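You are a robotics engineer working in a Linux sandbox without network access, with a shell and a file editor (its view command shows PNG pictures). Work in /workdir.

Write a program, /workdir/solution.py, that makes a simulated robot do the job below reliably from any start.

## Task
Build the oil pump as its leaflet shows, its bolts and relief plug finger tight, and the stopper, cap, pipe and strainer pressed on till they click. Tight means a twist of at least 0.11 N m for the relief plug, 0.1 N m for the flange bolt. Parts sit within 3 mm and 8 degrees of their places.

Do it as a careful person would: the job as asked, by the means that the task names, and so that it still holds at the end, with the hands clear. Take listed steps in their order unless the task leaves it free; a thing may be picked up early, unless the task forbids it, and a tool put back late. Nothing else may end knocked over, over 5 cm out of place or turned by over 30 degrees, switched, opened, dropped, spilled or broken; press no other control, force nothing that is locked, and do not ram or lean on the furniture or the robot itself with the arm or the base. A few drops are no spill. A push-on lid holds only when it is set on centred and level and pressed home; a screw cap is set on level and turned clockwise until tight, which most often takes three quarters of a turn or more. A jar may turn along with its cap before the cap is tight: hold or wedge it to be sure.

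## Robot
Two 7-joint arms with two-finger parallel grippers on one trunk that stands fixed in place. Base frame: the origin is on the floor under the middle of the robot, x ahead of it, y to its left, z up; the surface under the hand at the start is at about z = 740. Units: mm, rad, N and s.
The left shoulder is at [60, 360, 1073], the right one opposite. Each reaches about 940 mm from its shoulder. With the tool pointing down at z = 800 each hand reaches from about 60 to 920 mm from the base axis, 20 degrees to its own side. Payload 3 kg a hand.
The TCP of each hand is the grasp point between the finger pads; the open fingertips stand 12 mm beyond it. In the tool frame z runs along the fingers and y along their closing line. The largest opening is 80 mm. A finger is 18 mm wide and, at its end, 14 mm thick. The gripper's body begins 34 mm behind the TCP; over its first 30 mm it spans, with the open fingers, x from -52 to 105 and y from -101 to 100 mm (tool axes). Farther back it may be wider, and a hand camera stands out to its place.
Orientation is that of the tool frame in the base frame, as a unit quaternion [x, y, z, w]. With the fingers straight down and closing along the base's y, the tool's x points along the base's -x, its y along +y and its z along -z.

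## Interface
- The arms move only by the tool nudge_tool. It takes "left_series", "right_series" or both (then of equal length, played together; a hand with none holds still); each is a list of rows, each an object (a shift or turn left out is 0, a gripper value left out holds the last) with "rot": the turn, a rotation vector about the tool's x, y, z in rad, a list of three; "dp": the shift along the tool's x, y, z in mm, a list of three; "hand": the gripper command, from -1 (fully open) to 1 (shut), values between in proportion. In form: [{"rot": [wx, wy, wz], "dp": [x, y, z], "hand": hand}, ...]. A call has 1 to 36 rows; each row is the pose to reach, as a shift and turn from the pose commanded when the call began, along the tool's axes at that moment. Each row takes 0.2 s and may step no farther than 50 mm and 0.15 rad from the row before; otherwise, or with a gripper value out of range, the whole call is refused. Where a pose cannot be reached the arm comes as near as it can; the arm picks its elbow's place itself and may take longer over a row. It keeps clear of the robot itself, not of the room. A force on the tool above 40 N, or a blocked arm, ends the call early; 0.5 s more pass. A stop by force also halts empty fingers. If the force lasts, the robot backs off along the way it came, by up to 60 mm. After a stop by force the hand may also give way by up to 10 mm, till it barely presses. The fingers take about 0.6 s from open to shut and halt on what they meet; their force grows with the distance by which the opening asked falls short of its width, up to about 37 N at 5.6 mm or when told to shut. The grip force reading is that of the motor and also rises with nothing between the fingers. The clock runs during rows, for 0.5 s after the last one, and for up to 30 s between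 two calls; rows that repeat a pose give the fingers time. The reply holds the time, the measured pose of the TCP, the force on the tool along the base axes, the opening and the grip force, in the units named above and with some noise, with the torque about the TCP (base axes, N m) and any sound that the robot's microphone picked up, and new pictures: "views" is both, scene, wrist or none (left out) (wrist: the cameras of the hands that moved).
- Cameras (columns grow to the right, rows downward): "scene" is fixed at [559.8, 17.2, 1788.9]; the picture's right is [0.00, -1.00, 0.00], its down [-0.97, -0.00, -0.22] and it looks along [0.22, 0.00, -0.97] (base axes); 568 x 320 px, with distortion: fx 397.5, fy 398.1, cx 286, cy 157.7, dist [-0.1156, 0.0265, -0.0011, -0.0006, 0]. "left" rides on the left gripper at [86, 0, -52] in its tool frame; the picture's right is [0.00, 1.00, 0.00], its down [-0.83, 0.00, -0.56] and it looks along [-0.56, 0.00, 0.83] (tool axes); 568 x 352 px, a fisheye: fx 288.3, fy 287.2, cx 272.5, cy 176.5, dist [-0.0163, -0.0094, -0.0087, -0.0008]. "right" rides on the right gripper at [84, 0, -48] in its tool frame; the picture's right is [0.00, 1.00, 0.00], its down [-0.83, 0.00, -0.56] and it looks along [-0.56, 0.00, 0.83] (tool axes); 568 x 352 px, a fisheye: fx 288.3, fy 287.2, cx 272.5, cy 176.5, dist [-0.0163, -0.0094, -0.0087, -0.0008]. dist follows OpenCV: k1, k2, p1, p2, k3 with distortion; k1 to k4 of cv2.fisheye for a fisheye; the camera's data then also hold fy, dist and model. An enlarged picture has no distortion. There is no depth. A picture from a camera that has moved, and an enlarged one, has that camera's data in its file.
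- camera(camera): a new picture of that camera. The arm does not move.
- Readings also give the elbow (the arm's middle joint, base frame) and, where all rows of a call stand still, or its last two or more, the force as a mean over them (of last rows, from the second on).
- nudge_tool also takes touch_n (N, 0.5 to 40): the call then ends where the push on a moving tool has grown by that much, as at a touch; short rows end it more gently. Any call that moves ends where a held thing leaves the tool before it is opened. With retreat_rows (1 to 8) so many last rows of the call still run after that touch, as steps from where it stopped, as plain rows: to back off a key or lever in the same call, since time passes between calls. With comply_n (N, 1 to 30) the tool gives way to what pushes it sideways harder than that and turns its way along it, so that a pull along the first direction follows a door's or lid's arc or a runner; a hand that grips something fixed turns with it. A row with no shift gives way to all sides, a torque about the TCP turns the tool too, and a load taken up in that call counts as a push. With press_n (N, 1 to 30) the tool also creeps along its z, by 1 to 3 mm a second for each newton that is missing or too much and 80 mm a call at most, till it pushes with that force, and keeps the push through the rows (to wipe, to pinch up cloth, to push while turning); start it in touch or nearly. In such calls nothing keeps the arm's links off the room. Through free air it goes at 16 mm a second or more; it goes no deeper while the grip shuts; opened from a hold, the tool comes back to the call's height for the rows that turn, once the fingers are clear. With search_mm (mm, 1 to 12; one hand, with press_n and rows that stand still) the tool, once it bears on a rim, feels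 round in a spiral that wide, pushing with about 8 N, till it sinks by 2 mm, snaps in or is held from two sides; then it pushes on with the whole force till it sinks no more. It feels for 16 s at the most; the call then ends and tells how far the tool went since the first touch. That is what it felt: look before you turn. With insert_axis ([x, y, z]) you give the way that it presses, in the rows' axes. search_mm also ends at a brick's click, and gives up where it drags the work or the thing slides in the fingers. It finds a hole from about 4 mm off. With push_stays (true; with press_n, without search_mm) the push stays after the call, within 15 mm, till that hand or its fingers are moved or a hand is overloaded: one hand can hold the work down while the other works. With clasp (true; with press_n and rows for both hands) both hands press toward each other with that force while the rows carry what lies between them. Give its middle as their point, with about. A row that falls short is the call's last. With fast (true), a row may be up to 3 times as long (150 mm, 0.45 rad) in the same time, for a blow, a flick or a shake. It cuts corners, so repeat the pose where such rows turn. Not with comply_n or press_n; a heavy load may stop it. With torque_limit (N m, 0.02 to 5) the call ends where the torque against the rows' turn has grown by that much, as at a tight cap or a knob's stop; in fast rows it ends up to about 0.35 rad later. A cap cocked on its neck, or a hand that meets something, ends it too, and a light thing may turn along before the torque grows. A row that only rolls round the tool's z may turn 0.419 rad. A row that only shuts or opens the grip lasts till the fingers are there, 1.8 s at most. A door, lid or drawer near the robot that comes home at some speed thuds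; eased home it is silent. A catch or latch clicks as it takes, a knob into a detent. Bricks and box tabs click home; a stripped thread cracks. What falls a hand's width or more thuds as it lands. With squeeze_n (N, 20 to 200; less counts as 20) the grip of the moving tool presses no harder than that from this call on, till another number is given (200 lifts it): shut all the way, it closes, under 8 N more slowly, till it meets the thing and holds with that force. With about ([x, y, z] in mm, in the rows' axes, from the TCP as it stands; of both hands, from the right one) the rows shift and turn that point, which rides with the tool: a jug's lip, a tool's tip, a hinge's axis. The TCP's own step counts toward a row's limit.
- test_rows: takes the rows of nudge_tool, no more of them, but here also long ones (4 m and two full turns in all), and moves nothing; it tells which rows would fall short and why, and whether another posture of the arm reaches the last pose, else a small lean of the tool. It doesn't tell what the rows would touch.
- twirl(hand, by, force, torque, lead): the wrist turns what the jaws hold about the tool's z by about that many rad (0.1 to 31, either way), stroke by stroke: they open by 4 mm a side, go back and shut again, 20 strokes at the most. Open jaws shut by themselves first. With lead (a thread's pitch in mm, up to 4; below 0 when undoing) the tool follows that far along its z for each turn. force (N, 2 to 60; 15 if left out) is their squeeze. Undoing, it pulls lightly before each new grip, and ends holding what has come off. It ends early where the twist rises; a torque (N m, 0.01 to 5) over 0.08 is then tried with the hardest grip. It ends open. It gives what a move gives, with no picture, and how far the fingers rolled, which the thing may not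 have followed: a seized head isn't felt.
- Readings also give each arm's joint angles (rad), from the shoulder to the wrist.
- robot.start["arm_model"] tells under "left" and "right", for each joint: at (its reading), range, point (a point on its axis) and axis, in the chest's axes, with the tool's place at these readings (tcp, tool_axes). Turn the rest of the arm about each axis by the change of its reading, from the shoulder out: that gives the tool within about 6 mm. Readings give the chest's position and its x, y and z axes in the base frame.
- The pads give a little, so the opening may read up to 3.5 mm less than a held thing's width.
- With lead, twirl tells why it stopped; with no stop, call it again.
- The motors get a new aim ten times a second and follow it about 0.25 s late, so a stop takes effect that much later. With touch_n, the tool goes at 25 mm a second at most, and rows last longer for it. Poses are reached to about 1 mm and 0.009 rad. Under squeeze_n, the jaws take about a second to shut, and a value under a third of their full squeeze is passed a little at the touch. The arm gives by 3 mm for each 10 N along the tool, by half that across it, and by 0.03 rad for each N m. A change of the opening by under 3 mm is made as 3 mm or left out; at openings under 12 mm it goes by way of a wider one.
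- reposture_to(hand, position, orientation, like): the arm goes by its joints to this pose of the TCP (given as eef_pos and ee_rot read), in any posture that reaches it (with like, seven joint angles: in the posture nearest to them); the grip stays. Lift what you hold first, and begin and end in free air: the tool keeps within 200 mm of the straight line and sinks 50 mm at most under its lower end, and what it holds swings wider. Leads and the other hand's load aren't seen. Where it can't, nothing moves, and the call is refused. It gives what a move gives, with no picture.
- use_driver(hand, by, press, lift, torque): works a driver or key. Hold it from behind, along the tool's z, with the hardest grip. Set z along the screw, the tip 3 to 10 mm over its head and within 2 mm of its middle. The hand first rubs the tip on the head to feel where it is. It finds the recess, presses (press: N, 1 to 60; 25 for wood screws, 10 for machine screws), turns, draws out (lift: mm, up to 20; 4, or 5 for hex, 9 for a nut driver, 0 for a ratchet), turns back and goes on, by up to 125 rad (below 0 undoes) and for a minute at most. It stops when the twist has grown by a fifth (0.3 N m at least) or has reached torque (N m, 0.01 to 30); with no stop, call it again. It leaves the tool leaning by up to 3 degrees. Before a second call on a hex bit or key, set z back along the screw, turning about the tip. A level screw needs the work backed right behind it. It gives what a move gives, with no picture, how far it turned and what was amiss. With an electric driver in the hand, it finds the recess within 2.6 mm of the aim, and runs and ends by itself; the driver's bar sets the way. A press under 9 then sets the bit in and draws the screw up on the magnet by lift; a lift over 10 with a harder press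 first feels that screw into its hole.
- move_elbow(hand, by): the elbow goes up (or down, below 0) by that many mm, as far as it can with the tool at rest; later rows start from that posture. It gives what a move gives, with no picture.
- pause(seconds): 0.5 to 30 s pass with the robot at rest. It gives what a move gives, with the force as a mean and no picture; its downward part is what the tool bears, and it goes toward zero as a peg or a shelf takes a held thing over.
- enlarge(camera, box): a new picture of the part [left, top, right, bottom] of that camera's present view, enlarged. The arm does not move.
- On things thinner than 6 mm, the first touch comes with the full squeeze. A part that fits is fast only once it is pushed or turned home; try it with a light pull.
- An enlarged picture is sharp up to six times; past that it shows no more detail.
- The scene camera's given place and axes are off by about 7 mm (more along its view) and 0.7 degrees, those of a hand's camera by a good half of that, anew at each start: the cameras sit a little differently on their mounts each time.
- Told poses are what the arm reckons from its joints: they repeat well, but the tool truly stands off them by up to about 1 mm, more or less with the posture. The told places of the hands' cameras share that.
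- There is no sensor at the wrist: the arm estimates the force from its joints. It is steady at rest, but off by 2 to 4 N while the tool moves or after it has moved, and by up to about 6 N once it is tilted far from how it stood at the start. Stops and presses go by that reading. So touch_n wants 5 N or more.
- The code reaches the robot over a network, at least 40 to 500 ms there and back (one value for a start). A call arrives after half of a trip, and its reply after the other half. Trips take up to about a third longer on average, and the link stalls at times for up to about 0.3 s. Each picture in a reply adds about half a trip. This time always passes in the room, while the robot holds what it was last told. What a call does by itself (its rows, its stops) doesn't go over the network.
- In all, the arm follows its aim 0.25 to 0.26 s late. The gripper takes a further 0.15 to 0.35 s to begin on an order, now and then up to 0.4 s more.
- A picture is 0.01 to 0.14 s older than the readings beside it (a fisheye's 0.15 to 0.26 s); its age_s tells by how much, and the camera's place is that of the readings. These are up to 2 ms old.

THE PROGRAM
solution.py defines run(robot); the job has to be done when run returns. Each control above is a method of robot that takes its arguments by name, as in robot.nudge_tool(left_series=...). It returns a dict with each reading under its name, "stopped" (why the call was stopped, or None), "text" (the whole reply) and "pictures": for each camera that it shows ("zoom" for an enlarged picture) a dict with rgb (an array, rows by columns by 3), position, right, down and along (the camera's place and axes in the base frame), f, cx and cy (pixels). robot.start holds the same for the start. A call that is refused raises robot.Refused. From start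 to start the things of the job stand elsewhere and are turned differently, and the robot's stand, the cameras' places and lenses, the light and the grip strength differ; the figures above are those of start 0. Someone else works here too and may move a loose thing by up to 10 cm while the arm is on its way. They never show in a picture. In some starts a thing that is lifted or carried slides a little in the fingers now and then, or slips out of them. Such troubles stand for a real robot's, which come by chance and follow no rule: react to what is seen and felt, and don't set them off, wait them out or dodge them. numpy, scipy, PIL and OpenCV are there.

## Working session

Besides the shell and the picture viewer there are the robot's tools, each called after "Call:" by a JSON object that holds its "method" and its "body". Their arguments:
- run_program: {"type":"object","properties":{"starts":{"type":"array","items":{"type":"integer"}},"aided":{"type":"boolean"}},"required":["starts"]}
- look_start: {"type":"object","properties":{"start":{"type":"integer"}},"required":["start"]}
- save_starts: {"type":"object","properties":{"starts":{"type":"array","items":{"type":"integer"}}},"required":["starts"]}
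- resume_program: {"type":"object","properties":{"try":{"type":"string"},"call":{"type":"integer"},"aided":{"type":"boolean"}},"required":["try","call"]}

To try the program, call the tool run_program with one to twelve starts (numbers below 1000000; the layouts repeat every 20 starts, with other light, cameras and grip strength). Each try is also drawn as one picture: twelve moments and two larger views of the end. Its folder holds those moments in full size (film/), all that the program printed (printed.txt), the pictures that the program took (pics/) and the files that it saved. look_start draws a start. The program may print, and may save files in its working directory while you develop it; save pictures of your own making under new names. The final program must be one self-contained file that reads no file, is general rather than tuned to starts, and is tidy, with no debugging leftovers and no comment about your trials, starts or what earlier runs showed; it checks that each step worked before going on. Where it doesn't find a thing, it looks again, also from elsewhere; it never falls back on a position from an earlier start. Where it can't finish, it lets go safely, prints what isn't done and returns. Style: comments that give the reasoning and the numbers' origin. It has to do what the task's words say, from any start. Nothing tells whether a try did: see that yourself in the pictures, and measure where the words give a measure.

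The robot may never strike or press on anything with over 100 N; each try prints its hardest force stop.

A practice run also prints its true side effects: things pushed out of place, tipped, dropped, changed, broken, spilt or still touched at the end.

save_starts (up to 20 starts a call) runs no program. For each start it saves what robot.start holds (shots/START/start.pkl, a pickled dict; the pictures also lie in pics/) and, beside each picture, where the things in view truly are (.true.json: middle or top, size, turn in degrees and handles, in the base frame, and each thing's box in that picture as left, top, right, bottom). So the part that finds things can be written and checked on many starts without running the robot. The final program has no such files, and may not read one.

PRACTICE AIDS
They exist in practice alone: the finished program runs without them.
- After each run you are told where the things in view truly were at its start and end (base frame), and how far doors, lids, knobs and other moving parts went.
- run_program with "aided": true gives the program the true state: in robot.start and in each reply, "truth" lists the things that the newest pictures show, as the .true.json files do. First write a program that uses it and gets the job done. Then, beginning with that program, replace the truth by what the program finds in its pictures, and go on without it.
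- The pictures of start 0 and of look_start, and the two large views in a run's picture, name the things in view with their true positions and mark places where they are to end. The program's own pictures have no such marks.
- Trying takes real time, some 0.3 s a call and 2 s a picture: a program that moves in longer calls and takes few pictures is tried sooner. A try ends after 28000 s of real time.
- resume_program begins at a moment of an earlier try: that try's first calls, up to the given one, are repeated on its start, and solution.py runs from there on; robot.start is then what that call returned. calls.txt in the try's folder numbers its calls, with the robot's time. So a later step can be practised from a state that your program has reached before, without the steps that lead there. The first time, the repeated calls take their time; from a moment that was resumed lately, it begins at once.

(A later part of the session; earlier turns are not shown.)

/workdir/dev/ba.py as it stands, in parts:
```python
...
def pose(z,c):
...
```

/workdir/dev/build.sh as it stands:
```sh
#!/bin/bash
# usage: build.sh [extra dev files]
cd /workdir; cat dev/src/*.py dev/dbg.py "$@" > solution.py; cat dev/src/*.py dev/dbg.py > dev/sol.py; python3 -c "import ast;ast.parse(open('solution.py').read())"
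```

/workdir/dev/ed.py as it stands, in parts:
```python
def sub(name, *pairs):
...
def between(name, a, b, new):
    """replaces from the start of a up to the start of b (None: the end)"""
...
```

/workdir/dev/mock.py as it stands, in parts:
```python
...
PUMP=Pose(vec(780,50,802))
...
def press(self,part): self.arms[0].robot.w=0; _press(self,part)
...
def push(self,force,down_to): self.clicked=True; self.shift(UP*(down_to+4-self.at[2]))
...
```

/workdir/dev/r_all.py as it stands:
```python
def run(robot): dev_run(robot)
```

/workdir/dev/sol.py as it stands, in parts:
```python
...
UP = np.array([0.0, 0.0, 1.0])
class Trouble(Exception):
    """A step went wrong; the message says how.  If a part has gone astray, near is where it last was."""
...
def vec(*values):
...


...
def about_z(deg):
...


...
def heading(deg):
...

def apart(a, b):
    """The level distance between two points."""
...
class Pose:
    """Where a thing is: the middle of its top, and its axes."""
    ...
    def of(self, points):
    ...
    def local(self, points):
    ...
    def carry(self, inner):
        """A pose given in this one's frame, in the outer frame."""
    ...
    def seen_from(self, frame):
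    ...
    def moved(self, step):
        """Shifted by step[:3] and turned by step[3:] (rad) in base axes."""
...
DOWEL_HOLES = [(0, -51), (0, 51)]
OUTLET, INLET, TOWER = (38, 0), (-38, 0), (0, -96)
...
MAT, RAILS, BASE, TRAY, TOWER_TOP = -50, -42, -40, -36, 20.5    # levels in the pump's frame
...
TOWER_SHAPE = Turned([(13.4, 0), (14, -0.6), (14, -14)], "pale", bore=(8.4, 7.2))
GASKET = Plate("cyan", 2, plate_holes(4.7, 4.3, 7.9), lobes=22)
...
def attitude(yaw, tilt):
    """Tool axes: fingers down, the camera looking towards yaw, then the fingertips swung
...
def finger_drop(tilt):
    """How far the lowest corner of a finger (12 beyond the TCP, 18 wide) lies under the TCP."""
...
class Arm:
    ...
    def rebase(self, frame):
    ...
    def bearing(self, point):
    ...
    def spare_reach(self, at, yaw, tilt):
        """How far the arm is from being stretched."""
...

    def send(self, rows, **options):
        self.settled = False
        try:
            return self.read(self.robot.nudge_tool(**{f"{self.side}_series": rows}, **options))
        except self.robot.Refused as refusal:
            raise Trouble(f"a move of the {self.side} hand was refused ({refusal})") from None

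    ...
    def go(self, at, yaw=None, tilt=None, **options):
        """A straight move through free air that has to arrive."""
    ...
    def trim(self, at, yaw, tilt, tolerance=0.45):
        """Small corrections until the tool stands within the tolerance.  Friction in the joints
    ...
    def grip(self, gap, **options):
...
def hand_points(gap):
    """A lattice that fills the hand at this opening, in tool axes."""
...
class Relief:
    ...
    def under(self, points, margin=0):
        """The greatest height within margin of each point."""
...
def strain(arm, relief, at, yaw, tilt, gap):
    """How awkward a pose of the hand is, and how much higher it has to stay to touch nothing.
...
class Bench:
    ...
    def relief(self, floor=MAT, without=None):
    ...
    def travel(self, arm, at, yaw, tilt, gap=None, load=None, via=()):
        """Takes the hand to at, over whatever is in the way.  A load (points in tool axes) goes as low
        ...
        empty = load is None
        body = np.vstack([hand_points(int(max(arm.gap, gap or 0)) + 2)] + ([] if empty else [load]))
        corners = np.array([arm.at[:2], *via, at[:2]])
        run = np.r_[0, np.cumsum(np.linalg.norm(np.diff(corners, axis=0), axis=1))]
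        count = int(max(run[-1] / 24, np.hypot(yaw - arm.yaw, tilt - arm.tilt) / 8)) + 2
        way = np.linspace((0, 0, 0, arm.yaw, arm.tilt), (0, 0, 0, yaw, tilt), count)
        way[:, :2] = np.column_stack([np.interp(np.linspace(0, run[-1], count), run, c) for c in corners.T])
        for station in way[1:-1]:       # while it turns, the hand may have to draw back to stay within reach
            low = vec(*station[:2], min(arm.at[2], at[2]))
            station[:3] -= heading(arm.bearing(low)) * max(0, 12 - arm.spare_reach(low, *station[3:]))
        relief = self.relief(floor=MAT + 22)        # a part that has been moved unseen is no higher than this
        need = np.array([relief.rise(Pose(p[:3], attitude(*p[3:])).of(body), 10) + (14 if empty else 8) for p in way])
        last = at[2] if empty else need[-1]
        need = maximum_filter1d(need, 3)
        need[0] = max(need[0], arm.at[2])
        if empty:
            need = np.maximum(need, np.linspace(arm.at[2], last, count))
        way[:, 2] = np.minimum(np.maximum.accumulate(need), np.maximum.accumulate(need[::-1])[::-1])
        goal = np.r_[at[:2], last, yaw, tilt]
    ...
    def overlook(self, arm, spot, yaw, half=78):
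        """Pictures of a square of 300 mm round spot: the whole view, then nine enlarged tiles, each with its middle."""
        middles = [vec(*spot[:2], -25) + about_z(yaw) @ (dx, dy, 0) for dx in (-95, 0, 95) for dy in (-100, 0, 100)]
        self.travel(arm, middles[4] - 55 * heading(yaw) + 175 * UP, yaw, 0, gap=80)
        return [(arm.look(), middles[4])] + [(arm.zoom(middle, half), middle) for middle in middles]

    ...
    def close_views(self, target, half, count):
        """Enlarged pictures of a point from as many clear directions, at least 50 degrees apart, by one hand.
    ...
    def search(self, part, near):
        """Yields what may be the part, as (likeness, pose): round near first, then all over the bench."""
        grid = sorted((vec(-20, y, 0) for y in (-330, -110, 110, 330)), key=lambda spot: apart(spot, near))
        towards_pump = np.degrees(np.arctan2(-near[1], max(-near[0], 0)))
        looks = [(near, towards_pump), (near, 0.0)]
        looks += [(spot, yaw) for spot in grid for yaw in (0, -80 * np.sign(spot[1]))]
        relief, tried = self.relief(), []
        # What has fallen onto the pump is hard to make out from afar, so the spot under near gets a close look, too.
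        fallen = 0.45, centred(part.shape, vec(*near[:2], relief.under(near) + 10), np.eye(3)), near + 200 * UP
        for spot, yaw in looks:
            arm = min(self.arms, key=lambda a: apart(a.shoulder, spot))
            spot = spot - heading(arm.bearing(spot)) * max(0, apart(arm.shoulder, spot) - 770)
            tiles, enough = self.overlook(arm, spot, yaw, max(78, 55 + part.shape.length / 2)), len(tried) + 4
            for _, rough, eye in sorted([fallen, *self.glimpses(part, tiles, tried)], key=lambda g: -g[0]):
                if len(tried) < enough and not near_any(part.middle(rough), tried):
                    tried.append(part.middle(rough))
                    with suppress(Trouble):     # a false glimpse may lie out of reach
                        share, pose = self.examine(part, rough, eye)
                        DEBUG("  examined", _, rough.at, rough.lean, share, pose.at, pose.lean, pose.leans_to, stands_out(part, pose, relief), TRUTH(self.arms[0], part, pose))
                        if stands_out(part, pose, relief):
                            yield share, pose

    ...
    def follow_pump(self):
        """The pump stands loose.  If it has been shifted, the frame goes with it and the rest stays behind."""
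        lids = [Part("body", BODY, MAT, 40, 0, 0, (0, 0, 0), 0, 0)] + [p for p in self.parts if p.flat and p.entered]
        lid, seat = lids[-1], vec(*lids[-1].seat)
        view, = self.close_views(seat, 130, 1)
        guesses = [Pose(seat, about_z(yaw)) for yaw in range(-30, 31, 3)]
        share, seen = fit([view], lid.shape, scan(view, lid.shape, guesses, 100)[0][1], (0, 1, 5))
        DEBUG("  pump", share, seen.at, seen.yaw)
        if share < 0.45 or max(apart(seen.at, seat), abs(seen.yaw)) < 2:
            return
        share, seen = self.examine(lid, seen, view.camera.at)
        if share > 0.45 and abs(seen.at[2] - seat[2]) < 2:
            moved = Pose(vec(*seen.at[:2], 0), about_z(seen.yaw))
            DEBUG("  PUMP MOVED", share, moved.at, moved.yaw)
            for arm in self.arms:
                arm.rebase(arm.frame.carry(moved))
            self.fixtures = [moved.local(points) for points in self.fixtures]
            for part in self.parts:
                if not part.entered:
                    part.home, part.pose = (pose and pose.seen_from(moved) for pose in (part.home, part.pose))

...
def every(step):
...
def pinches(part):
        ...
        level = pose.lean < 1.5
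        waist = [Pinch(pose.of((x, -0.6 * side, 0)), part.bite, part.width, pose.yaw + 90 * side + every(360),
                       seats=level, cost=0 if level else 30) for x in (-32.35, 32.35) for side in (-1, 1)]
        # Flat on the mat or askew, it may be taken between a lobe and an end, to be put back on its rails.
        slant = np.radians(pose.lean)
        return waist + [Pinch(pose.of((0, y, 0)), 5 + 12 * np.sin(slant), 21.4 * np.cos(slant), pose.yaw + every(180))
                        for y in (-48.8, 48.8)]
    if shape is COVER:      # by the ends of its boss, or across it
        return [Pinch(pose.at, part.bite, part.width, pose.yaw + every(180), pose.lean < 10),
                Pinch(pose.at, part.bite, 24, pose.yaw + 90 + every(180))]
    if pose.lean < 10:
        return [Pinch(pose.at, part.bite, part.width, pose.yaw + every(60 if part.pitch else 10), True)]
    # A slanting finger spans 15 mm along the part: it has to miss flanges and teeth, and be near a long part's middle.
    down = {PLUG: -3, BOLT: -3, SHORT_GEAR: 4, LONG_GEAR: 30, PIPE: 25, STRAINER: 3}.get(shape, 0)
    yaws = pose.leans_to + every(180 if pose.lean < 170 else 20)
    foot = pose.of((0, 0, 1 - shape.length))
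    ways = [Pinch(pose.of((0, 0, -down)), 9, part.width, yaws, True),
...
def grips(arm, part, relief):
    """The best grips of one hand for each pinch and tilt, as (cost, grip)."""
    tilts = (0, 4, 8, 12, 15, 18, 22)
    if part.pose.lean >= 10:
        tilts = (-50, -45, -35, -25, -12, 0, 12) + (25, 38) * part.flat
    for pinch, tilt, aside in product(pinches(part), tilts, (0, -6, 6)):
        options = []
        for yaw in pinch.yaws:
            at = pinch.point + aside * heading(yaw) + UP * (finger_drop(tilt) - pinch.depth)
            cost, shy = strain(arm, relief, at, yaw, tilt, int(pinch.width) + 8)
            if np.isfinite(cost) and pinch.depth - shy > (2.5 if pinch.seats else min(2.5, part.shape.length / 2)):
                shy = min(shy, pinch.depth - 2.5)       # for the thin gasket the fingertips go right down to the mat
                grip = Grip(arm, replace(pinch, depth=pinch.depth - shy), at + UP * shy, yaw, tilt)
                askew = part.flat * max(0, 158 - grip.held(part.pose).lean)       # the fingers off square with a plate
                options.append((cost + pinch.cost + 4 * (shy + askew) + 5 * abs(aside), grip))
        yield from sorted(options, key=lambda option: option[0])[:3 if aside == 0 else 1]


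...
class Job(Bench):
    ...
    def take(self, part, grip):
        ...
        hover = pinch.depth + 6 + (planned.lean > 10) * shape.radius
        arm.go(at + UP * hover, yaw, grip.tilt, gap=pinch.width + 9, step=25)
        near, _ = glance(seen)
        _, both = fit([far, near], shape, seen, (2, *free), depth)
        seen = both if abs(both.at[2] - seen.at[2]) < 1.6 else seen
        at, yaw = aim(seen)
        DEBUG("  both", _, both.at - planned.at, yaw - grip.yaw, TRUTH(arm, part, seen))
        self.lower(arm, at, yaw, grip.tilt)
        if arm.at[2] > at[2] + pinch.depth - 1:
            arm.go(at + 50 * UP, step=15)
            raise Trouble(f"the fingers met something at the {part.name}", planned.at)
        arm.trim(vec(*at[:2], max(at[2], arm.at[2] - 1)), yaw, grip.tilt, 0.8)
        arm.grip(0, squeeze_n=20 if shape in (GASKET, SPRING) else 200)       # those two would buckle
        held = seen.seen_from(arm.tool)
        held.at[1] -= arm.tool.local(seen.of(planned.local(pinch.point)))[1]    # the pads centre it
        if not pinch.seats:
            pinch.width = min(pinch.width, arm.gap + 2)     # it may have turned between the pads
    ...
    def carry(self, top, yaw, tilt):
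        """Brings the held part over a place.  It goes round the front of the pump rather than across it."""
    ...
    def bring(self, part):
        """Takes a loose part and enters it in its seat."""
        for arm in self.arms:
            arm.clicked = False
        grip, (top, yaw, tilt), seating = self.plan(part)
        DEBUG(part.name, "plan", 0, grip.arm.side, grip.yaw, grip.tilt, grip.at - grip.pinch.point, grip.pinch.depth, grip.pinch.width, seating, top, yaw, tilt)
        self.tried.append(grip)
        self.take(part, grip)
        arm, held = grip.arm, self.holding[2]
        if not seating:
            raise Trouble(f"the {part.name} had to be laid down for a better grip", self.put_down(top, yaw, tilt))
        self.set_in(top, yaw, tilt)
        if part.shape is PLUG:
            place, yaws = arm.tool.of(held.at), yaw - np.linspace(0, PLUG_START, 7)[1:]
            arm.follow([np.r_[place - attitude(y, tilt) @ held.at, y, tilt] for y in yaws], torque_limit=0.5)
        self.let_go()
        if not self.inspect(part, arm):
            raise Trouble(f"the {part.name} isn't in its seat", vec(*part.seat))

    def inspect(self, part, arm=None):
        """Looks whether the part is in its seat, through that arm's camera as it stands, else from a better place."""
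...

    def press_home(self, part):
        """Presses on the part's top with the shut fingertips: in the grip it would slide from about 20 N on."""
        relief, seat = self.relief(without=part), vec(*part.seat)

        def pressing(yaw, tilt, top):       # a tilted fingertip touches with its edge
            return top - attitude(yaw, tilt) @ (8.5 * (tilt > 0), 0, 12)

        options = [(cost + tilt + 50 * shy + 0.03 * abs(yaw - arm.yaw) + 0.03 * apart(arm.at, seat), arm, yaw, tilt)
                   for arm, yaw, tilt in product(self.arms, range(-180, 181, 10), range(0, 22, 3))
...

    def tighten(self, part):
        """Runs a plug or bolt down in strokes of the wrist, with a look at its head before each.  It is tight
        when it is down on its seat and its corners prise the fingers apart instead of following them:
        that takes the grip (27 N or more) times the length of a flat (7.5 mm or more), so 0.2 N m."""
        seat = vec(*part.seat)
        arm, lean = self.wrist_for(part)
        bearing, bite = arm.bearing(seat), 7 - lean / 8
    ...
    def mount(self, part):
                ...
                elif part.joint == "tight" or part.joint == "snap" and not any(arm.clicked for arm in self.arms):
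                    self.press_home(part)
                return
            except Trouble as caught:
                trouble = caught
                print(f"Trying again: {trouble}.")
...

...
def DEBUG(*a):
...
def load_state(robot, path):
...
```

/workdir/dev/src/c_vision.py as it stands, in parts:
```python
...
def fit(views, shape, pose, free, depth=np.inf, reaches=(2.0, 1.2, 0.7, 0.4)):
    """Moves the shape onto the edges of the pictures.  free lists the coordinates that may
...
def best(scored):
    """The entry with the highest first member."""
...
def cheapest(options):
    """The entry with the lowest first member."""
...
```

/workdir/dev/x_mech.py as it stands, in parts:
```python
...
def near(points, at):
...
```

```bash
cd /workdir; grep -H "gasket plan" runs/02[2-7]*/out.txt | cut -c1-150; grep -H "gauge long gear" runs/027_start11[56]/out.txt | cut -c1-120; grep -B12 -m1 "gasket plan" runs/027_start116/out.txt | cut -c1-150; grep "found" runs/027_start116/out.txt | cut -c1-100
```

```text
runs/022_start57/out.txt:[377 1019s] gasket plan 0 right 90.12 12 [0.  0.  8.6] 5.0 38 True [0. 0. 7.] 90.0 12.0
runs/022_start59/out.txt:[372 1116s] gasket plan 0 right 89.34 12 [0.  0.  8.6] 5.0 38 True [0. 0. 7.] 90.0 12.0
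runs/022_start60/out.txt:[371 958s] gasket plan 0 right 89.74 12 [0.  0.  8.6] 5.0 38 True [0. 0. 7.] 90.0 12.0
runs/022_start61/out.txt:[373 983s] gasket plan 0 right 89.62 12 [0.  0.  8.6] 5.0 38 True [0. 0. 7.] 90.0 12.0
runs/022_start62/out.txt:[441 1077s] gasket plan 0 right 89.36 12 [0.  0.  8.6] 5.0 38 True [0. 0. 7.] 90.0 12.0
runs/022_start63/out.txt:[370 967s] gasket plan 0 right 89.48 12 [0.  0.  8.6] 5.0 38 True [0. 0. 7.] 90.0 12.0
runs/022_start64/out.txt:[814 2120s] gasket plan 0 right 90.34 12 [0.  0.  8.6] 5.0 38 True [0. 0. 7.] 90.0 12.0
runs/022_start66/out.txt:[898 2611s] gasket plan 0 right 90.29 12 [0.  0.  8.6] 5.0 38 True [0. 0. 7.] 90.0 12.0
runs/022_start67/out.txt:[420 1371s] gasket plan 0 right 90.62 12 [0.  0.  8.6] 5.0 38 True [0. 0. 7.] 90.0 12.0
runs/022_start68/out.txt:[316 996s] gasket plan 0 right 89.86 12 [0.  0.  8.6] 5.0 38 True [0. 0. 7.] 90.0 12.0
runs/022_start69/out.txt:[285 778s] gasket plan 0 right 89.64 12 [0.  0.  8.6] 5.0 38 True [0. 0. 7.] 90.0 12.0
runs/023_start70/out.txt:[513 1601s] gasket plan 0 right 90.16 12 [0.  0.  8.6] 5.0 38 True [0.  0.  7.5] 90.0 12.0
runs/023_start72/out.txt:[479 1543s] gasket plan 0 right 89.95 12 [0.  0.  8.6] 5.0 38 True [0. 0. 7.] 90.0 12.0
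runs/023_start72/out.txt:[512 1669s] gasket plan 0 right 0.17 0 [0.  0.  6.3] 5.73 21.22 False [ -85.8 -218.6  -31.8] -0.05 0
runs/023_start72/out.txt:[546 1797s] gasket plan 0 right 89.55 12 [0.  0.  8.6] 5.0 38 True [0. 0. 7.] 90.0 12.0
runs/023_start73/out.txt:[449 1801s] gasket plan 0 right 90.39 12 [0.  0.  8.6] 5.0 38 True [0. 0. 7.] 90.0 12.0
runs/023_start74/out.txt:[518 2380s] gasket plan 0 right 90.71 12 [0.  0.  8.6] 5.0 38 True [0. 0. 7.] 90.0 12.0
runs/023_start75/out.txt:[527 2663s] gasket plan 0 right 90.56 12 [0.  0.  8.6] 5.0 38 True [0. 0. 7.] 90.0 12.0
runs/023_start75/out.txt:[563 2792s] gasket plan 0 right 0.17 0 [0.  0.  6.4] 5.63 21.21 False [ -85.5 -218.8  -31.6] 0.56 0
runs/023_start75/out.txt:[598 2918s] gasket plan 0 right 89.92 12 [0.  0.  8.6] 5.0 38 True [0. 0. 7.] 90.0 12.0
runs/023_start76/out.txt:[600 2015s] gasket plan 0 right 89.59 12 [0.  0.  8.6] 5.0 38 True [0. 0. 7.] 90.0 12.0
runs/023_start77/out.txt:[353 1541s] gasket plan 0 right 89.67 12 [0.  0.  8.6] 5.0 38 True [0. 0. 7.] 90.0 12.0
runs/023_start79/out.txt:[411 1321s] gasket plan 0 right 90.11 12 [0.  0.  8.6] 5.0 38 True [0. 0. 7.] 90.0 12.0
runs/023_start80/out.txt:[380 1574s] gasket plan 0 right 90.69 12 [0.  0.  8.6] 5.0 38 True [0.  0.  7.5] 90.0 12.0
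runs/023_start80/out.txt:[419 1727s] gasket plan 0 right 90.02 12 [0.  0.  8.6] 5.0 38 True [0.  0.  7.5] 90.0 12.0
runs/023_start81/out.txt:[574 2017s] gasket plan 0 right 90.07 12 [0.  0.  8.6] 5.0 38 True [0. 0. 7.] 90.0 12.0
runs/027_start112/out.txt:[325 718s] gasket plan 0 right 89.84 12 [0.  0.  8.6] 5.0 38 True [0. 0. 7.] 90.0 12.0
runs/027_start113/out.txt:[289 677s] gasket plan 0 right 89.64 12 [0.  0.  8.6] 5.0 38 True [0. 0. 7.] 90.0 12.0
runs/027_start114/out.txt:[293 646s] gasket plan 0 right 90.09 12 [0.  0.  8.6] 5.0 38 True [0. 0. 7.] 90.0 12.0
runs/027_start115/out.txt:[1110 9092s] gasket plan 0 right 89.99 12 [0.  0.  8.6] 5.0 38 True [0. 0. 7.] 90.0 12.0
runs/027_start115/out.txt:[1145 9147s] gasket plan 0 right 89.8 12 [ 0.   0.  10.7] 2.94 38 True [0. 0. 7.] 90.0 12.0
runs/027_start115/out.txt:[1179 9206s] gasket plan 0 right 90.66 12 [ 0.   0.  10.6] 3.05 38 True [0. 0. 7.] 90.0 12.0
runs/027_start115/out.txt:[1213 9268s] gasket plan 0 right 0.91 0 [0.  0.  9.5] 2.5 21.4 False [ -79.9 -221.2  -39.5] -0.01 0
runs/027_start115/out.txt:[1246 9316s] gasket plan 0 right 0.91 0 [0.  0.  9.5] 2.5 21.4 False [ -79.9 -221.2  -39.5] -0.01 0
runs/027_start115/out.txt:[1288 9402s] gasket plan 0 right 90.26 12 [0.  0.  8.6] 5.0 38 True [0. 0. 7.] 90.0 12.0
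runs/027_start116/out.txt:[397 1984s] gasket plan 0 right 89.48 0 [0. 0. 7.] 5.0 38 False [ -86.7 -218.4  -39.5] 89.48 0
runs/027_start116/out.txt:[441 2067s] gasket plan 0 right 89.11 15 [ 0.   0.  11.1] 2.85 38 True [0. 0. 7.] 90.0 15.0
runs/027_start116/out.txt:[476 2154s] gasket plan 0 right 90.49 15 [ 0.   0.  11.1] 2.79 38 True [0. 0. 7.] 90.0 15.0
runs/027_start116/out.txt:[510 2240s] gasket plan 0 right 92.78 15 [ 0.   0.  10.9] 3.04 38 True [0. 0. 7.] 90.0 15.0
runs/027_start116/out.txt:[544 2319s] gasket plan 0 right 94.06 15 [ 0.   0.  10.9] 2.99 38 True [0. 0. 7.] 90.0 15.0
runs/027_start117/out.txt:[411 2711s] gasket plan 0 right 90.01 12 [0.  0.  8.6] 5.0 38 True [0. 0. 7.] 90.0 12.0
runs/027_start117/out.txt:[446 2779s] gasket plan 0 right 0.08 12 [0. 0. 8.] 5.61 21.26 False [ -84.6 -219.   -31.8] 0.01 12
runs/027_start117/out.txt:[480 2851s] gasket plan 0 right 88.97 12 [0.  0.  8.6] 5.0 38 True [0. 0. 7.] 90.0 12.0
runs/027_start118/out.txt:[391 2197s] gasket plan 0 right 90.34 12 [0.  0.  8.6] 5.0 38 True [0. 0. 7.] 90.0 12.0
runs/027_start119/out.txt:[466 2890s] gasket plan 0 right 90.74 12 [0.  0.  8.6] 5.0 38 True [0. 0. 7.] 90.0 12.0
runs/027_start119/out.txt:[503 2970s] gasket plan 0 right 1.2 25 [0.  0.  0.8] 13.91 14.34 False [ -86.5 -218.8   -2.2] 0.74 25
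runs/027_start119/out.txt:[536 3034s] gasket plan 0 right 1.1 25 [0.  0.  0.9] 13.83 14.5 False [ -86.5 -218.8   -2.5] 0.74 25
runs/027_start119/out.txt:[567 3094s] gasket plan 0 right 6.76 38 [0.  0.  7.2] 7.82 14.76 False [ -85.8 -218.7  -30.3] 0.74 -8.3
runs/027_start119/out.txt:[611 3191s] gasket plan 0 right 18.81 38 [0.  0.  2.5] 12.53 15.11 False [ -85.8 -218.5  -33.4] 0.74 -6.8
runs/027_start119/out.txt:[650 3273s] gasket plan 0 right 90.11 12 [0.  0.  8.6] 5.0 38 True [0. 0. 7.] 90.0 12.0
runs/027_start120/out.txt:[442 2612s] gasket plan 0 right 90.71 12 [0.  0.  8.6] 5.0 38 True [0. 0. 7.] 90.0 12.0
runs/027_start120/out.txt:[477 2670s] gasket plan 0 right -0.74 0 [0.  0.  9.5] 2.5 21.39 False [ -86.1 -218.8  -37.5] 0.71 0
runs/027_start120/out.txt:[508 2725s] gasket plan 0 right -1.59 4 [0.  0.  6.1] 6.51 21.23 False [ -86.1 -218.9  -32. ] 0.71 4
runs/027_start120/out.txt:[536 2776s] gasket plan 0 right 6.46 0 [0.  0.  5.6] 6.37 21.26 False [ -86.2 -218.8  -33.7] 0.71 0
runs/027_start120/out.txt:[570 2832s] gasket plan 0 right 90.55 12 [0.  0.  8.6] 5.0 38 True [0. 0. 7.] 90.0 12.0
runs/027_start115/out.txt:[238 1564s]   gauge long gear 0.1 0.1 60.3 -0.0 0.0 T[ -8.8 -23.   -9. ] 77 -167.0
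runs/027_start115/out.txt:[985 8844s]   gauge long gear 0.65 0.61 59.3 0.42 0.0 T[ 0.1 -1.3  0. ] 0 -76.0
runs/027_start116/out.txt:[267 1676s]   gauge long gear 0.8 0.8 59.51 -11.19 0.0 T[-0.6 -0.4 -0.5] 0 -95.0
[373 1939s] state 4
[373 1940s] relief plug plan 0 left 0.29 15 [0.  0.  4.4] 9.5 19 True [  0.  -96.   40.5] 0 15.0
[376 1945s]   glance 0.94 [-0.3  0.1  0. ]
[379 1947s]   glance 0.86 [-0.  -0.4  0. ]
[379 1947s]   both 0.84 [-0.6 -0.2  0.4] -0.88 T[-0.5 -0.4 -1.1] 0 -90.0
[380 1949s]   lower 8 False [-0.3  0.2  0.3] [ 0.8 -1.7  0.6] 28.1
[381 1953s]   grip [-0.2  0.2  0.5] 18.1 [ 0.9 -1.6  0.6]
[390 1969s]   in hand 0.74 0.05 18.1 T[-0.2 -0.3 -1. ] 0 -90.0
[391 1972s]   lower 8 True [ 0.3 -0.2  0.9] [-0.6 -0.   0.6] 18.1
[391 1972s]   set in 40.39 [ 0.3 -0.2] [-0.6 -0.   0.6] 18.1
[396 1983s]   gauge relief plug 0.91 0.91 40.64 12.11 0.0 T[-0.5 -0.4 -1.4] 0 -138.0
[397 1984s] state 7
[397 1984s] gasket plan 0 right 89.48 0 [0. 0. 7.] 5.0 38 False [ -86.7 -218.4  -39.5] 89.48 0
[76 158s] found cap 0.94 [  69.4 -376.   -36. ] 0.0
[76 158s] found stopper 0.86 [-59.9 345.3 -24. ] 0.0
[76 158s] found relief plug 0.85 [ -5.  345.2 -22. ] 0.29
[76 158s] found relief plunger 0.85 [ -5.  189.9 -20. ] 0.0
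[76 158s] found pipe 0.85 [ 55.6 345.2  25. ] 0.0
[76 158s] found flange bolt 1 0.82 [-60. 242. -11.] 0.31
[76 158s] found short gear 0.81 [ 54.7 268.    6. ] 0.07
[76 158s] found flange bolt 2 0.81 [-112.1  242.   -11. ] 0.24
[76 158s] found dowel 1 0.79 [ -4.8 294.1 -21. ] 0.0
[76 158s] found gasket 0.79 [ -86.7 -218.4  -40. ] -0.52
[76 158s] found long gear 0.79 [ 54.7 190.1  46. ] 0.11
[76 158s] found flange bolt 3 0.78 [-60.1 189.9 -11. ] -0.15
[76 158s] found dowel 2 0.73 [-60.  294.1 -21. ] 0.0
[76 158s] found collar 0.72 [  69.5 -321.9  -40. ] 0.0
[76 158s] found relief spring 0.66 [ -5.7 242.3 -19. ] 0.0
[76 158s] found flange bolt 4 0.65 [-112.2  189.9  -11. ] -0.21
[76 158s] found strainer 0.64 [ -90.7 -345.3  -26.2] 0.0
[76 158s] found cover 0.63 [  52.8 -217.7  -24. ] 0.63
[76 158s] found sprocket 0.58 [  -0.8 -345.1  -39. ] -0.16
```

```bash
cd /workdir; dev/build.sh dev/r_all.py; cat > /tmp/t1.py <<'E'
import sys; sys.path.insert(0,'/workdir/dev')
import sol
from sol import *
import glob
def why(job, at, yaw, tilt, gap, part):
    rel=job.relief(without=part); hp=hand_points(gap); P=Pose(at,attitude(yaw,tilt)).of(hp); d=rel.under(P)-P[:,2]; k=np.argmax(d)
    return round(d[k]+0.8,2), hp[k], P[k]
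for f in sorted(glob.glob('runs/02[237]_start*/state_7.pkl')):
    try: job=load_state(None,f)
    except Exception as e: continue
    part=job.parts[7]; arm=job.arms[1]
    out=[]
    for tilt in (8,12,15):
        at=vec(-32.35,-0.6,7)+UP*(finger_drop(tilt)-5)
        out.append((tilt,round(arm.spare_reach(at,90,tilt),1),*why(job,at,90,tilt,44,part)))
    print(f[5:18], job.parts[6].pose and round(job.parts[6].pose.at[2],1), out[1], out[0][1:3], out[2][1:3])
E
python3 /tmp/t1.py | sed 's/np.float64//g; s/array//g'; grep -v "push\|glance\|in hand" runs/027_start115/out.txt | sed -n '/INJECT gasket/,/state 8/p' | cut -c1-160
```

```text
022_start57/s 34.7 (12, (24.9), (-0.45), ([ 10.5, -30.2,  -8. ]), ([ -2.1, -12.5,  21.3])) ((18.7), (8.49)) ((29.2), (-0.13))
022_start59/s 35.1 (12, (25.2), (-0.95), ([ 10.5, -30.2,  -8. ]), ([ -2.1, -12.5,  21.3])) ((19.1), (8.49)) ((29.5), (-0.63))
022_start60/s 34.8 (12, (24.8), (0.05), ([ 10.5, -30.2,  -8. ]), ([ -2.1, -12.5,  21.3])) ((18.6), (8.99)) ((29.2), (0.37))
022_start61/s 34.6 (12, (24.6), (-0.95), ([ 10.5, -30.2,  -8. ]), ([ -2.1, -12.5,  21.3])) ((18.5), (8.49)) ((28.8), (-0.63))
022_start62/s 34.9 (12, (24.6), (0.05), ([ 10.5, -30.2,  -8. ]), ([ -2.1, -12.5,  21.3])) ((18.5), (8.49)) ((28.9), (0.37))
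022_start63/s 35.3 (12, (25.1), (-0.45), ([ 10.5, -30.2,  -8. ]), ([ -2.1, -12.5,  21.3])) ((19.0), (8.99)) ((29.5), (-0.13))
022_start64/s None (12, (25.3), (-0.45), ([ 10.5, -30.2,  -8. ]), ([ -2.1, -12.5,  21.3])) ((19.1), (8.49)) ((29.6), (-0.13))
022_start66/s None (12, (24.5), (-0.45), ([ 10.5, -30.2,  -8. ]), ([ -2.1, -12.5,  21.3])) ((18.3), (8.99)) ((28.8), (-0.13))
022_start67/s 41.1 (12, (25.2), (-0.45), ([ 10.5, -30.2,  -8. ]), ([ -2.1, -12.5,  21.3])) ((19.1), (8.99)) ((29.4), (-0.13))
022_start68/s 40.6 (12, (25.2), (0.05), ([ 10.5, -30.2,  -8. ]), ([ -2.1, -12.5,  21.3])) ((19.0), (8.49)) ((29.6), (0.37))
022_start69/s 40.8 (12, (25.2), (-0.45), ([ 10.5, -30.2,  -8. ]), ([ -2.1, -12.5,  21.3])) ((19.0), (8.49)) ((29.5), (-0.13))
023_start70/s 40.8 (12, (24.7), (0.55), ([ 10.5, -30.2,  -8. ]), ([ -2.1, -12.5,  21.3])) ((18.5), (8.49)) ((29.0), (0.87))
023_start72/s 40.8 (12, (25.2), (0.05), ([ 10.5, -30.2,  -8. ]), ([ -2.1, -12.5,  21.3])) ((19.1), (8.49)) ((29.5), (0.37))
023_start73/s 34.5 (12, (25.2), (-0.95), ([ 10.5, -30.2,  -8. ]), ([ -2.1, -12.5,  21.3])) ((19.2), (8.49)) ((29.5), (-0.63))
023_start74/s 40.8 (12, (25.3), (-0.45), ([ 10.5, -30.2,  -8. ]), ([ -2.1, -12.5,  21.3])) ((19.1), (7.99)) ((29.6), (-0.13))
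023_start75/s 40.5 (12, (25.1), (-0.45), ([ 10.5, -30.2,  -8. ]), ([ -2.1, -12.5,  21.3])) ((18.9), (8.49)) ((29.4), (-0.13))
023_start76/s 40.1 (12, (25.3), (0.05), ([ 10.5, -30.2,  -8. ]), ([ -2.1, -12.5,  21.3])) ((19.1), (7.99)) ((29.6), (0.37))
023_start77/s 40.9 (12, (24.8), (-0.95), ([ 10.5, -30.2,  -8. ]), ([ -2.1, -12.5,  21.3])) ((18.7), (8.49)) ((29.1), (-0.63))
023_start79/s 35.2 (12, (25.5), (-0.95), ([ 10.5, -30.2,  -8. ]), ([ -2.1, -12.5,  21.3])) ((19.2), (8.99)) ((29.9), (-0.63))
023_start80/s 40.8 (12, (25.2), (0.55), ([ 10.5, -30.2,  -8. ]), ([ -2.1, -12.5,  21.3])) ((19.1), (8.49)) ((29.5), (0.87))
023_start81/s 40.4 (12, (24.8), (-0.45), ([ 10.5, -30.2,  -8. ]), ([ -2.1, -12.5,  21.3])) ((18.7), (8.49)) ((29.1), (-0.13))
027_start112/ 40.9 (12, (25.0), (-0.45), ([ 10.5, -30.2,  -8. ]), ([ -2.1, -12.5,  21.3])) ((18.8), (8.49)) ((29.3), (-0.13))
027_start113/ 40.7 (12, (24.9), (0.05), ([ 10.5, -30.2,  -8. ]), ([ -2.1, -12.5,  21.3])) ((18.7), (8.49)) ((29.2), (0.37))
027_start114/ 40.6 (12, (25.5), (-0.45), ([ 10.5, -30.2,  -8. ]), ([ -2.1, -12.5,  21.3])) ((19.3), (8.49)) ((29.8), (-0.13))
027_start115/ 40.4 (12, (30.4), (0.05), ([ 10.5, -30.2,  -8. ]), ([ -2.1, -12.5,  21.3])) ((24.2), (7.99)) ((34.7), (0.37))
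027_start116/ 40.6 (12, (25.2), (1.55), ([ 10.5, -30.2,  -8. ]), ([ -2.1, -12.5,  21.3])) ((19.1), (7.99)) ((29.4), (1.87))
027_start117/ 40.4 (12, (25.0), (-0.45), ([ 10.5, -30.2,  -8. ]), ([ -2.1, -12.5,  21.3])) ((18.9), (8.49)) ((29.4), (-0.13))
027_start118/ 41.0 (12, (24.7), (-0.45), ([ 10.5, -30.2,  -8. ]), ([ -2.1, -12.5,  21.3])) ((18.5), (8.49)) ((29.0), (-0.13))
027_start119/ 40.3 (12, (25.8), (-0.45), ([ 10.5, -30.2,  -8. ]), ([ -2.1, -12.5,  21.3])) ((19.6), (8.49)) ((30.1), (-0.13))
027_start120/ 40.6 (12, (24.8), (0.05), ([ 10.5, -30.2,  -8. ]), ([ -2.1, -12.5,  21.3])) ((18.7), (8.99)) ((29.1), (0.37))
[1122 9111s] INJECT gasket 4 17 [ -88.4 -154.4   59.4]
[1124 9113s] LOST the gasket slipped out of the fingers [ -55.6 -154.3   75.5]
[1127 9116s]   pump 0.78 [0.1 0.  0. ] 0.03
[1145 9146s]   examined 0.92 [ -65.9 -185.   -39.7] 0.38 0.95 [ -66.1 -184.   -39.8] 0.0 -170.17 True T[-2.1 -0.2 -0.7] 0 -90.0
[1145 9147s] gasket plan 0 right 89.8 12 [ 0.   0.  10.7] 2.94 38 True [0. 0. 7.] 90.0 12.0
[1151 9153s]   both 0.9 [ 0.2  0.3 -0.2] 0.0 T[0.  0.1 0.8] 0 -90.0
[1152 9154s]   lower 8 False [-0.   0.2  0.5] [ 0.5 -0.1  1.3] 46.8
[1153 9163s]   grip [-0.1  0.5  0.5] 37.2 [ 0.7 -1.3  2. ]
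[1154 9166s] LOST the gasket slipped out of the fingers [ -65.7 -184.   -25.8]
[1159 9172s]   pump 0.68 [-0.  -0.3  0. ] 0.09
[1179 9206s]   examined 0.92 [ -64.1 -184.2  -39.7] 0.45 0.94 [ -63.9 -183.3  -39.6] 0.0 102.28 True T[-2.3 -0.  -0.8] 0 -89.0
[1179 9206s] gasket plan 0 right 90.66 12 [ 0.   0.  10.6] 3.05 38 True [0. 0. 7.] 90.0 12.0
[1185 9212s]   both 0.91 [ 0.1  0.3 -0.3] -0.03 T[-0.1  0.3  0.8] 0 -89.0
[1186 9214s]   lower 8 False [ 0.3 -0.6  0.8] [0.9 1.7 1.1] 48.8
[1187 9221s]   grip [ 0.2 -0.7  0.7] 37.1 [-0.5  0.3  0.7]
[1188 9225s] LOST the gasket slipped out of the fingers [ -63.5 -183.2  -26.1]
[1193 9235s]   pump 0.7 [-0.  -0.1  0. ] 0.08
[1213 9268s]   examined 0.9 [ -60.8 -183.5  -40. ] 0.24 0.97 [ -60.9 -182.6  -39.8] 0.0 120.15 True T[-2.2 -0.7 -0.7] 0 -89.0
[1213 9268s] gasket plan 0 right 0.91 0 [0.  0.  9.5] 2.5 21.4 False [ -79.9 -221.2  -39.5] -0.01 0
[1219 9276s]   both 0.9 [-0.1 -0.1  0. ] 0.02 T[0.1 0.1 0.6] 0 -89.0
[1220 9277s]   lower 8 False [-0.   0.4  1.5] [-0.3  0.3  2. ] 30.1
[1221 9280s] LOST the fingers met something at the gasket [ -60.9 -182.6  -39.8]
[1226 9284s]   pump 0.67 [ 0.  -0.3  0. ] 0.11
[1246 9316s]   examined 0.96 [ -60.9 -183.7  -39.5] 0.31 0.96 [ -60.8 -182.6  -39.9] 0.0 -179.67 True T[-2.3 -0.8 -0.5] 0 -89.0
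[1246 9316s] gasket plan 0 right 0.91 0 [0.  0.  9.5] 2.5 21.4 False [ -79.9 -221.2  -39.5] -0.01 0
[1252 9323s]   both 0.92 [-0.2 -0.2  0.1] -0.01 T[0.2 0.2 0.7] 0 -89.0
[1253 9325s]   lower 8 False [-0.1  0.1  1.5] [-1.6 -0.2  2.9] 29.6
[1258 9348s]   grip [ 1.8 -0.2  1.5] 20.2 [-0.8 -1.   8. ]
[1261 9356s]   lower 8 False [-0.3  0.7  0.1] [0.2 1.3 1.8] 20.2
[1263 9365s] LOST the gasket had to be laid down for a better grip [ -80.1 -220.5  -39.5]
[1268 9370s]   pump 0.67 [-0.2 -0.1  0. ] 0.14
[1288 9402s]   examined 0.92 [ -78.1 -221.9  -39.8] 0.07 0.96 [ -78.3 -220.7  -39.6] 0.0 86.13 True T[-2.5 -0.4 -0.9] 0 -89.0
[1288 9402s] gasket plan 0 right 90.26 12 [0.  0.  8.6] 5.0 38 True [0. 0. 7.] 90.0 12.0
[1294 9408s]   both 0.89 [ 0.2  0.  -0.3] 0.02 T[0.1 0.1 0.7] 0 -89.0
[1295 9409s]   lower 8 False [-0.1 -0.1  0.1] [ 0.6 -0.3 -0.3] 45.9
[1296 9414s]   grip [ 0.  -0.1 -0.1] 37.2 [ 0.4 -0.5 -0.2]
[1303 9431s]   lower 8 False [-0.   0.1  0. ] [ 0.6 -1.4  0.9] 37.2
[1303 9431s]   set in 6.89 [-0.   0.1] [ 0.6 -1.4  0.9] 37.2
[1307 9434s]   gauge gasket 0.75 0.82 2.06 0.01 0.19 T[-0.2 -1.3 -0.5] 0 -90.0
[1308 9435s] state 8
```

```bash
cd /workdir/dev; cp -r src src_027; cat > /tmp/e1.py <<'E'
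import sys; sys.path.insert(0,'/workdir/dev')
from ed import *
sub('d_arm',
'''    def send(self, rows, **options):''',
'''    def drawn_back(self, at, yaw, tilt, spare):
        """The place at, drawn towards the shoulder if that is needed to have so much reach to spare."""
        return at - heading(self.bearing(at)) * max(0, spare - self.spare_reach(at, yaw, tilt))

    def send(self, rows, **options):''')
sub('g_bench',
'''            low = vec(*station[:2], min(arm.at[2], at[2]))
            station[:3] -= heading(arm.bearing(low)) * max(0, 12 - arm.spare_reach(low, *station[3:]))
''',
'''            station[:3] = arm.drawn_back(vec(*station[:2], min(arm.at[2], at[2])), *station[3:], 12)
''',
'''        self.travel(arm, middles[4] - 55 * heading(yaw) + 175 * UP, yaw, 0, gap=80)
''',
'''        self.travel(arm, arm.drawn_back(middles[4] - 55 * heading(yaw) + 175 * UP, yaw, 0, 25), yaw, 0, gap=80)
''',
'''        towards_pump = np.degrees(np.arctan2(-near[1], max(-near[0], 0)))
        looks = [(near, towards_pump), (near, 0.0)]
''',
'''        towards_pump = np.degrees(np.arctan2(-near[1], max(-near[0], 1)))
        looks = [(near, towards_pump), (near, 0 if abs(towards_pump) > 35 else -70)]
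''',
'''            tiles, enough = self.overlook(arm, spot, yaw, max(78, 55 + part.shape.length / 2)), len(tried) + 4
''',
'''            tiles, enough = [], len(tried) + 4
            with suppress(Trouble):     # the other looks make up for one that the hand doesn't get to
                tiles = self.overlook(arm, spot, yaw, max(78, 55 + part.shape.length / 2))
''')
between('g_bench','''        if share > 0.45 and abs(seen.at[2] - seat[2]) < 2:''',None,
'''        moved, tower = Pose(vec(*seen.at[:2], 0), about_z(seen.yaw)), Pose(vec(*TOWER, TOWER_TOP))
        # A lid may also have come off, which a tower in its old place gives away.
        lid_alone = apart(moved.of(tower.at), tower.at) > 10 and fit([view], TOWER_SHAPE, tower, (0, 1))[0] > 0.4
        if share > 0.45 and abs(seen.at[2] - seat[2]) < 2 and not lid_alone:
            DEBUG("  PUMP MOVED", share, moved.at, moved.yaw)
            for arm in self.arms:
                arm.rebase(arm.frame.carry(moved))
            self.fixtures = [moved.local(points) for points in self.fixtures]
            for part in self.parts:
                if not part.entered:
                    part.home, part.pose = (pose and pose.seen_from(moved) for pose in (part.home, part.pose))


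''')
sub('h_job',
'''            if np.isfinite(cost) and pinch.depth - shy > (2.5 if pinch.seats else min(2.5, part.shape.length / 2)):
''',
'''            if np.isfinite(cost) and pinch.depth - shy > least:
''',
'''        options = []
        for yaw in pinch.yaws:
''',
'''        # A plate is set in with a tilt, which lifts the middle of the pads by 2 mm.
        options, least = [], 2.5 + 2 * part.flat if pinch.seats else min(2.5, part.shape.length / 2)
        for yaw in pinch.yaws:
''',
'''pose.yaw + every(180), pose.lean < 10),''','''pose.yaw + every(180), pose.lean < 3),''',
'''        if arm.at[2] > at[2] + pinch.depth - 1:''','''        if arm.at[2] > at[2] + max(pinch.depth - 1, 2.5):''',
'''        if not self.inspect(part, arm):
            raise Trouble(f"the {part.name} isn't in its seat", vec(*part.seat))

    def inspect''',
'''        if not (self.inspect(part, arm) or part.shape is GASKET and self.pat_down(part)):
            raise Trouble(f"the {part.name} isn't in its seat", vec(*part.seat))

    def inspect''',
'''                    self.press_home(part)
                return
''',
'''                    self.press_home(part)
                part.pose = Pose(vec(*part.seat), about_z(part.pose.yaw))       # truer than a picture tells it
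                return
''')
between('h_job','    def press_home(self, part):','    def tighten(self, part):',
'''    def press(self, part, top, level, force, gap=0):
        """Presses a point on top of the part down to a level with the fingertips; in the grip it would slide
        from about 20 N on.  Gives the arm, and how far over that level the fingertips were held up."""
        relief, low = self.relief(without=part), vec(*top[:2], level)

        def pressing(yaw, tilt, point):     # a tilted fingertip touches with its edge
            return point - attitude(yaw, tilt) @ (8.5 * (tilt > 0), 0, 12)

        options = [(cost + tilt + 50 * shy + 0.03 * abs(yaw - arm.yaw) + 0.03 * apart(arm.at, top), arm, yaw, tilt)
                   for arm, yaw, tilt in product(self.arms, range(-180, 181, 10), range(0, 22, 3))
                   for cost, shy in [strain(arm, relief, pressing(yaw, tilt, low + UP), yaw, tilt, gap)]]
        _, arm, yaw, tilt = cheapest(options)
        DEBUG("  press", arm.side, yaw, tilt, top, _)
        touch, home = pressing(yaw, tilt, top), pressing(yaw, tilt, low)
        self.travel(arm, touch + 14 * UP, yaw, tilt, gap=gap)
        arm.grip(gap)
        arm.trim(touch + 1.5 * UP, yaw, tilt)
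        arm.push(force, down_to=home[2] - 4)
        felt = arm.at[2] - home[2]
        DEBUG("  pressed", arm.at - home, arm.force, arm.clicked)
        arm.go(touch + 30 * UP, step=10)
        return arm, felt

    def press_home(self, part):
        """Presses a dowel until it is down, or a snap fit until it clicks."""
        seat = vec(*part.seat)
        for force in (32, 45):
            arm, felt = self.press(part, part.pose.at, seat[2], force)
            if not self.inspect(part, arm):
                raise Trouble(f"the {part.name} isn't in its seat", seat)
            proud = part.pose.at[2] - seat[2]
            if part.joint == "tight":       # a dowel has some play, so the picture tells its height only to 2 mm
                proud = max(felt, proud - 2)
            if arm.clicked if part.joint == "snap" else proud < 1:
                return
        if proud > (0.5 if part.joint == "snap" else 2):
            raise Trouble(f"the {part.name} doesn't go home")

    def pat_down(self, gasket):
        """An end of the gasket may stay hanging on the tip of its dowel, at a slant of 5 degrees.
        A light touch on both sides of that dowel frees it.  Gives whether it then lies in its seat."""
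        seat = vec(*gasket.seat)
        view, = self.close_views(seat + 5 * UP, GASKET.radius + 12, 1)
        share, pose = best(fit([view], GASKET, Pose(seat + dz * UP), (2, 3, 4, 5)) for dz in (0, 2, 4, 6))
        DEBUG("  hanging", share, pose.at, pose.lean, pose.leans_to, pose.yaw)
        if share < 0.35 or pose.lean > 8 or abs(pose.yaw) > 2:
            return False
        hole = max((pose.of((*hole, 0)) for hole in DOWEL_HOLES), key=lambda point: point[2])
        arm, _ = self.press(gasket, hole, seat[2], 8, gap=14)
        return self.inspect(gasket, arm)

''')
E
python3 /tmp/e1.py; cd ..; dev/build.sh dev/r_all.py; python3 dev/mock.py 2>&1 | cut -c1-220; sed -n '20,60p' dev/src/c_vision.py; cat runs/027_start118/pics/$(ls runs/027_start118/pics | grep zoom.json | head -1) | head -c 600
```

```text
short gear plan 0 left -30.0 4 [ 0.   0.  -4.4] 17.0 12 True [  0. -18.  20.] -30.0 4.0
   -> 11 21 []
long gear plan 0 left -10.0 4 [ 0.   0.  -9.4] 22.0 12 True [ 0. 18. 60.] -10.0 4.0
   -> 20 39 []
dowel 1 plan 0 left -10.0 12 [0.  0.  5.6] 8.0 8 True [  0. -51.  15.] -60 12.0
  press left -30 6 [  0.  -51.   11.5] 4.5
   -> 37 64 []
dowel 2 plan 0 left -10.0 4 [0.  0.  4.6] 8.0 8 True [ 0. 51. 15.] -90 4.0
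  press left -80 0 [ 0.  51.  11.5] -7.5
   -> 53 88 [(38, 'hand', 17.3, array([-3., -8., 56.]), -27)]
relief plunger plan 0 left -10.0 15 [0.  0.  5.9] 8.0 14 True [  0. -96.  31.] -30 15.0
   -> 67 113 []
relief spring plan 0 left -10.0 15 [0.  0.  5.9] 8.0 12 True [  0. -96.  31.] -30 15.0
   -> 80 139 []
relief plug plan 0 left 0.0 15 [0.  0.  4.4] 9.5 19 True [  0.  -96.   40.5] 0 15.0
  tighten right 0
   -> 111 190 []
gasket plan 0 right 90.0 12 [0.  0.  8.6] 5.0 38 True [0. 0. 7.] 90.0 12.0
   -> 120 208 []
cover plan 0 right 0.0 15 [0.  0.  2.9] 11.0 60 True [ 0.  0. 28.] 0.0 15.0
   -> 132 229 []
flange bolt 1 plan 0 left 0.0 0 [0.  0.  4.5] 7.5 13 True [-30.   48.   32.7] -20 -0.0
  tighten left 0
   -> 160 267 [(147, 'hand', 1.5, array([-30.,  48.,  38.]), 60), (147, 'hand', 9.5, array([-30.,  48.,  30.]), 60), (150, 'hand', 10.2, array([-30.,  48.,  29.]), -150), (150, 'hand', 10.2, array([-30.,  48.,  29.]), -1
flange bolt 2 plan 0 left 0.0 18 [0.  0.  6.7] 7.5 13 True [ 30.  -48.   32.7] -20 18.0
  tighten right 10
   -> 189 312 []
flange bolt 3 plan 0 left 0.0 4 [0.  0.  5.1] 7.5 13 True [30.  48.  32.7] 0 4.0
  tighten left 0
   -> 217 350 [(197, 'hand', 3.7, array([-17.,  95.,  21.]), 0)]
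flange bolt 4 plan 0 left 0.0 0 [0.  0.  4.5] 7.5 13 True [-30.  -48.   32.7] 10 -0.0
  tighten left 0
   -> 244 389 []
stopper plan 0 left 0.0 15 [0.  0.  4.9] 9.0 18 True [38.  0. 33.] -10 15.0
  press left -10 12 [38.  0. 32.] 9.9
   -> 262 415 []
collar plan 0 right 10.0 18 [0.  0.  6.2] 8.0 22 True [ 0.  18.  38.5] 30 18.0
   -> 276 438 []
sprocket plan 0 right 30.0 15 [0.  0.  4.9] 9.0 43 True [ 0.  18.  49.4] 30.0 15.0
   -> 286 458 []
cap plan 0 right 10.0 18 [0.  0.  3.2] 11.0 20 True [ 0.  18.  65.2] 30 18.0
  press left -20 0 [ 0.  18.  64.2] -2.5
   -> 305 490 []
pipe plan 0 left 0.0 0 [ 0.  0. -8.] 20.0 16 True [-38.    0.   78.3] -20 -0.0
  press left -20 0 [-38.    0.   77.3] -13.8
   -> 321 516 []
strainer plan 0 right 10.0 4 [0.  0.  1.6] 11.0 44.4 True [-38.    0.   91.7] 30 4.0
  press left -20 0 [-38.    0.   90.7] -4.3
   -> 343 550 []
[]
class View:
    """One picture, placed in a frame; fix corrects the told camera (shift, then turn, in its own axes)."""

    def __init__(self, picture, fix, frame):
        self.picture = picture
        u, _, vt = np.linalg.svd(np.column_stack([picture[k] for k in ("right", "down", "along")]))
        self.told = Pose(np.array(picture["position"], float), u @ vt).seen_from(frame)
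        self.rgb = np.float32(picture["rgb"])
        self.soft = cv2.GaussianBlur(self.rgb, (0, 0), 0.8)
        self.correct(fix)

    def correct(self, fix):
        self.camera = self.told.carry(Pose(np.zeros(3)).moved(fix))
        return self

    def pixels(self, points):
        return lens(self.picture, self.camera.local(points))

    def shows(self, px, margin=1):
        return ((px > margin) & (px < np.array(self.rgb.shape[1::-1]) - 1 - margin)).all(-1)

    def sample(self, px, image=None):
        px = np.float32(px)
        return cv2.remap(self.soft if image is None else image, px[..., 0], px[..., 1],
                         cv2.INTER_LINEAR, borderMode=cv2.BORDER_REPLICATE)

    def per_mm(self, point):
        return self.picture["f"] / np.linalg.norm(point - self.camera.at)

    def layers(self, corner, size, z, colour):
        """The picture laid onto a level square, one pixel a mm, rows along x: edge directions
        (as doubled angles, so that light on dark counts like dark on light) and the colour's share."""
        x, y = np.meshgrid(corner[0] + np.arange(size), corner[1] + np.arange(size), indexing="ij")
        px = self.pixels(np.stack([x, y, np.full(x.shape, z)], -1))
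        blur = 0.35 * self.per_mm(vec(x.mean(), y.mean(), z))
        plan = self.sample(px, cv2.GaussianBlur(self.rgb, (0, 0), blur))
        gx, gy = np.gradient(plan, axis=(0, 1))
        xx, yy, xy = (cv2.GaussianBlur(g.sum(2), (0, 0), 0.7) for g in (gx * gx, gy * gy, gx * gy))
        strength = xx + yy + 150            # slopes under 12 grey levels a mm count for little
        layers = np.dstack([(xx - yy) / strength, 2 * xy / strength, colour_share(plan, colour)])
        return np.float32(layers * self.shows(px)[..., None])
{"position": [562.3, 100.2, 1070.9], "right": [0.0011, 1.0, 0.001], "down": [0.8266, -0.0015, 0.5627], "along": [0.5627, 0.0001, -0.8266], "f": 1130.9, "cx": 471.0, "cy": 181.7, "age_s": 0.218}
```

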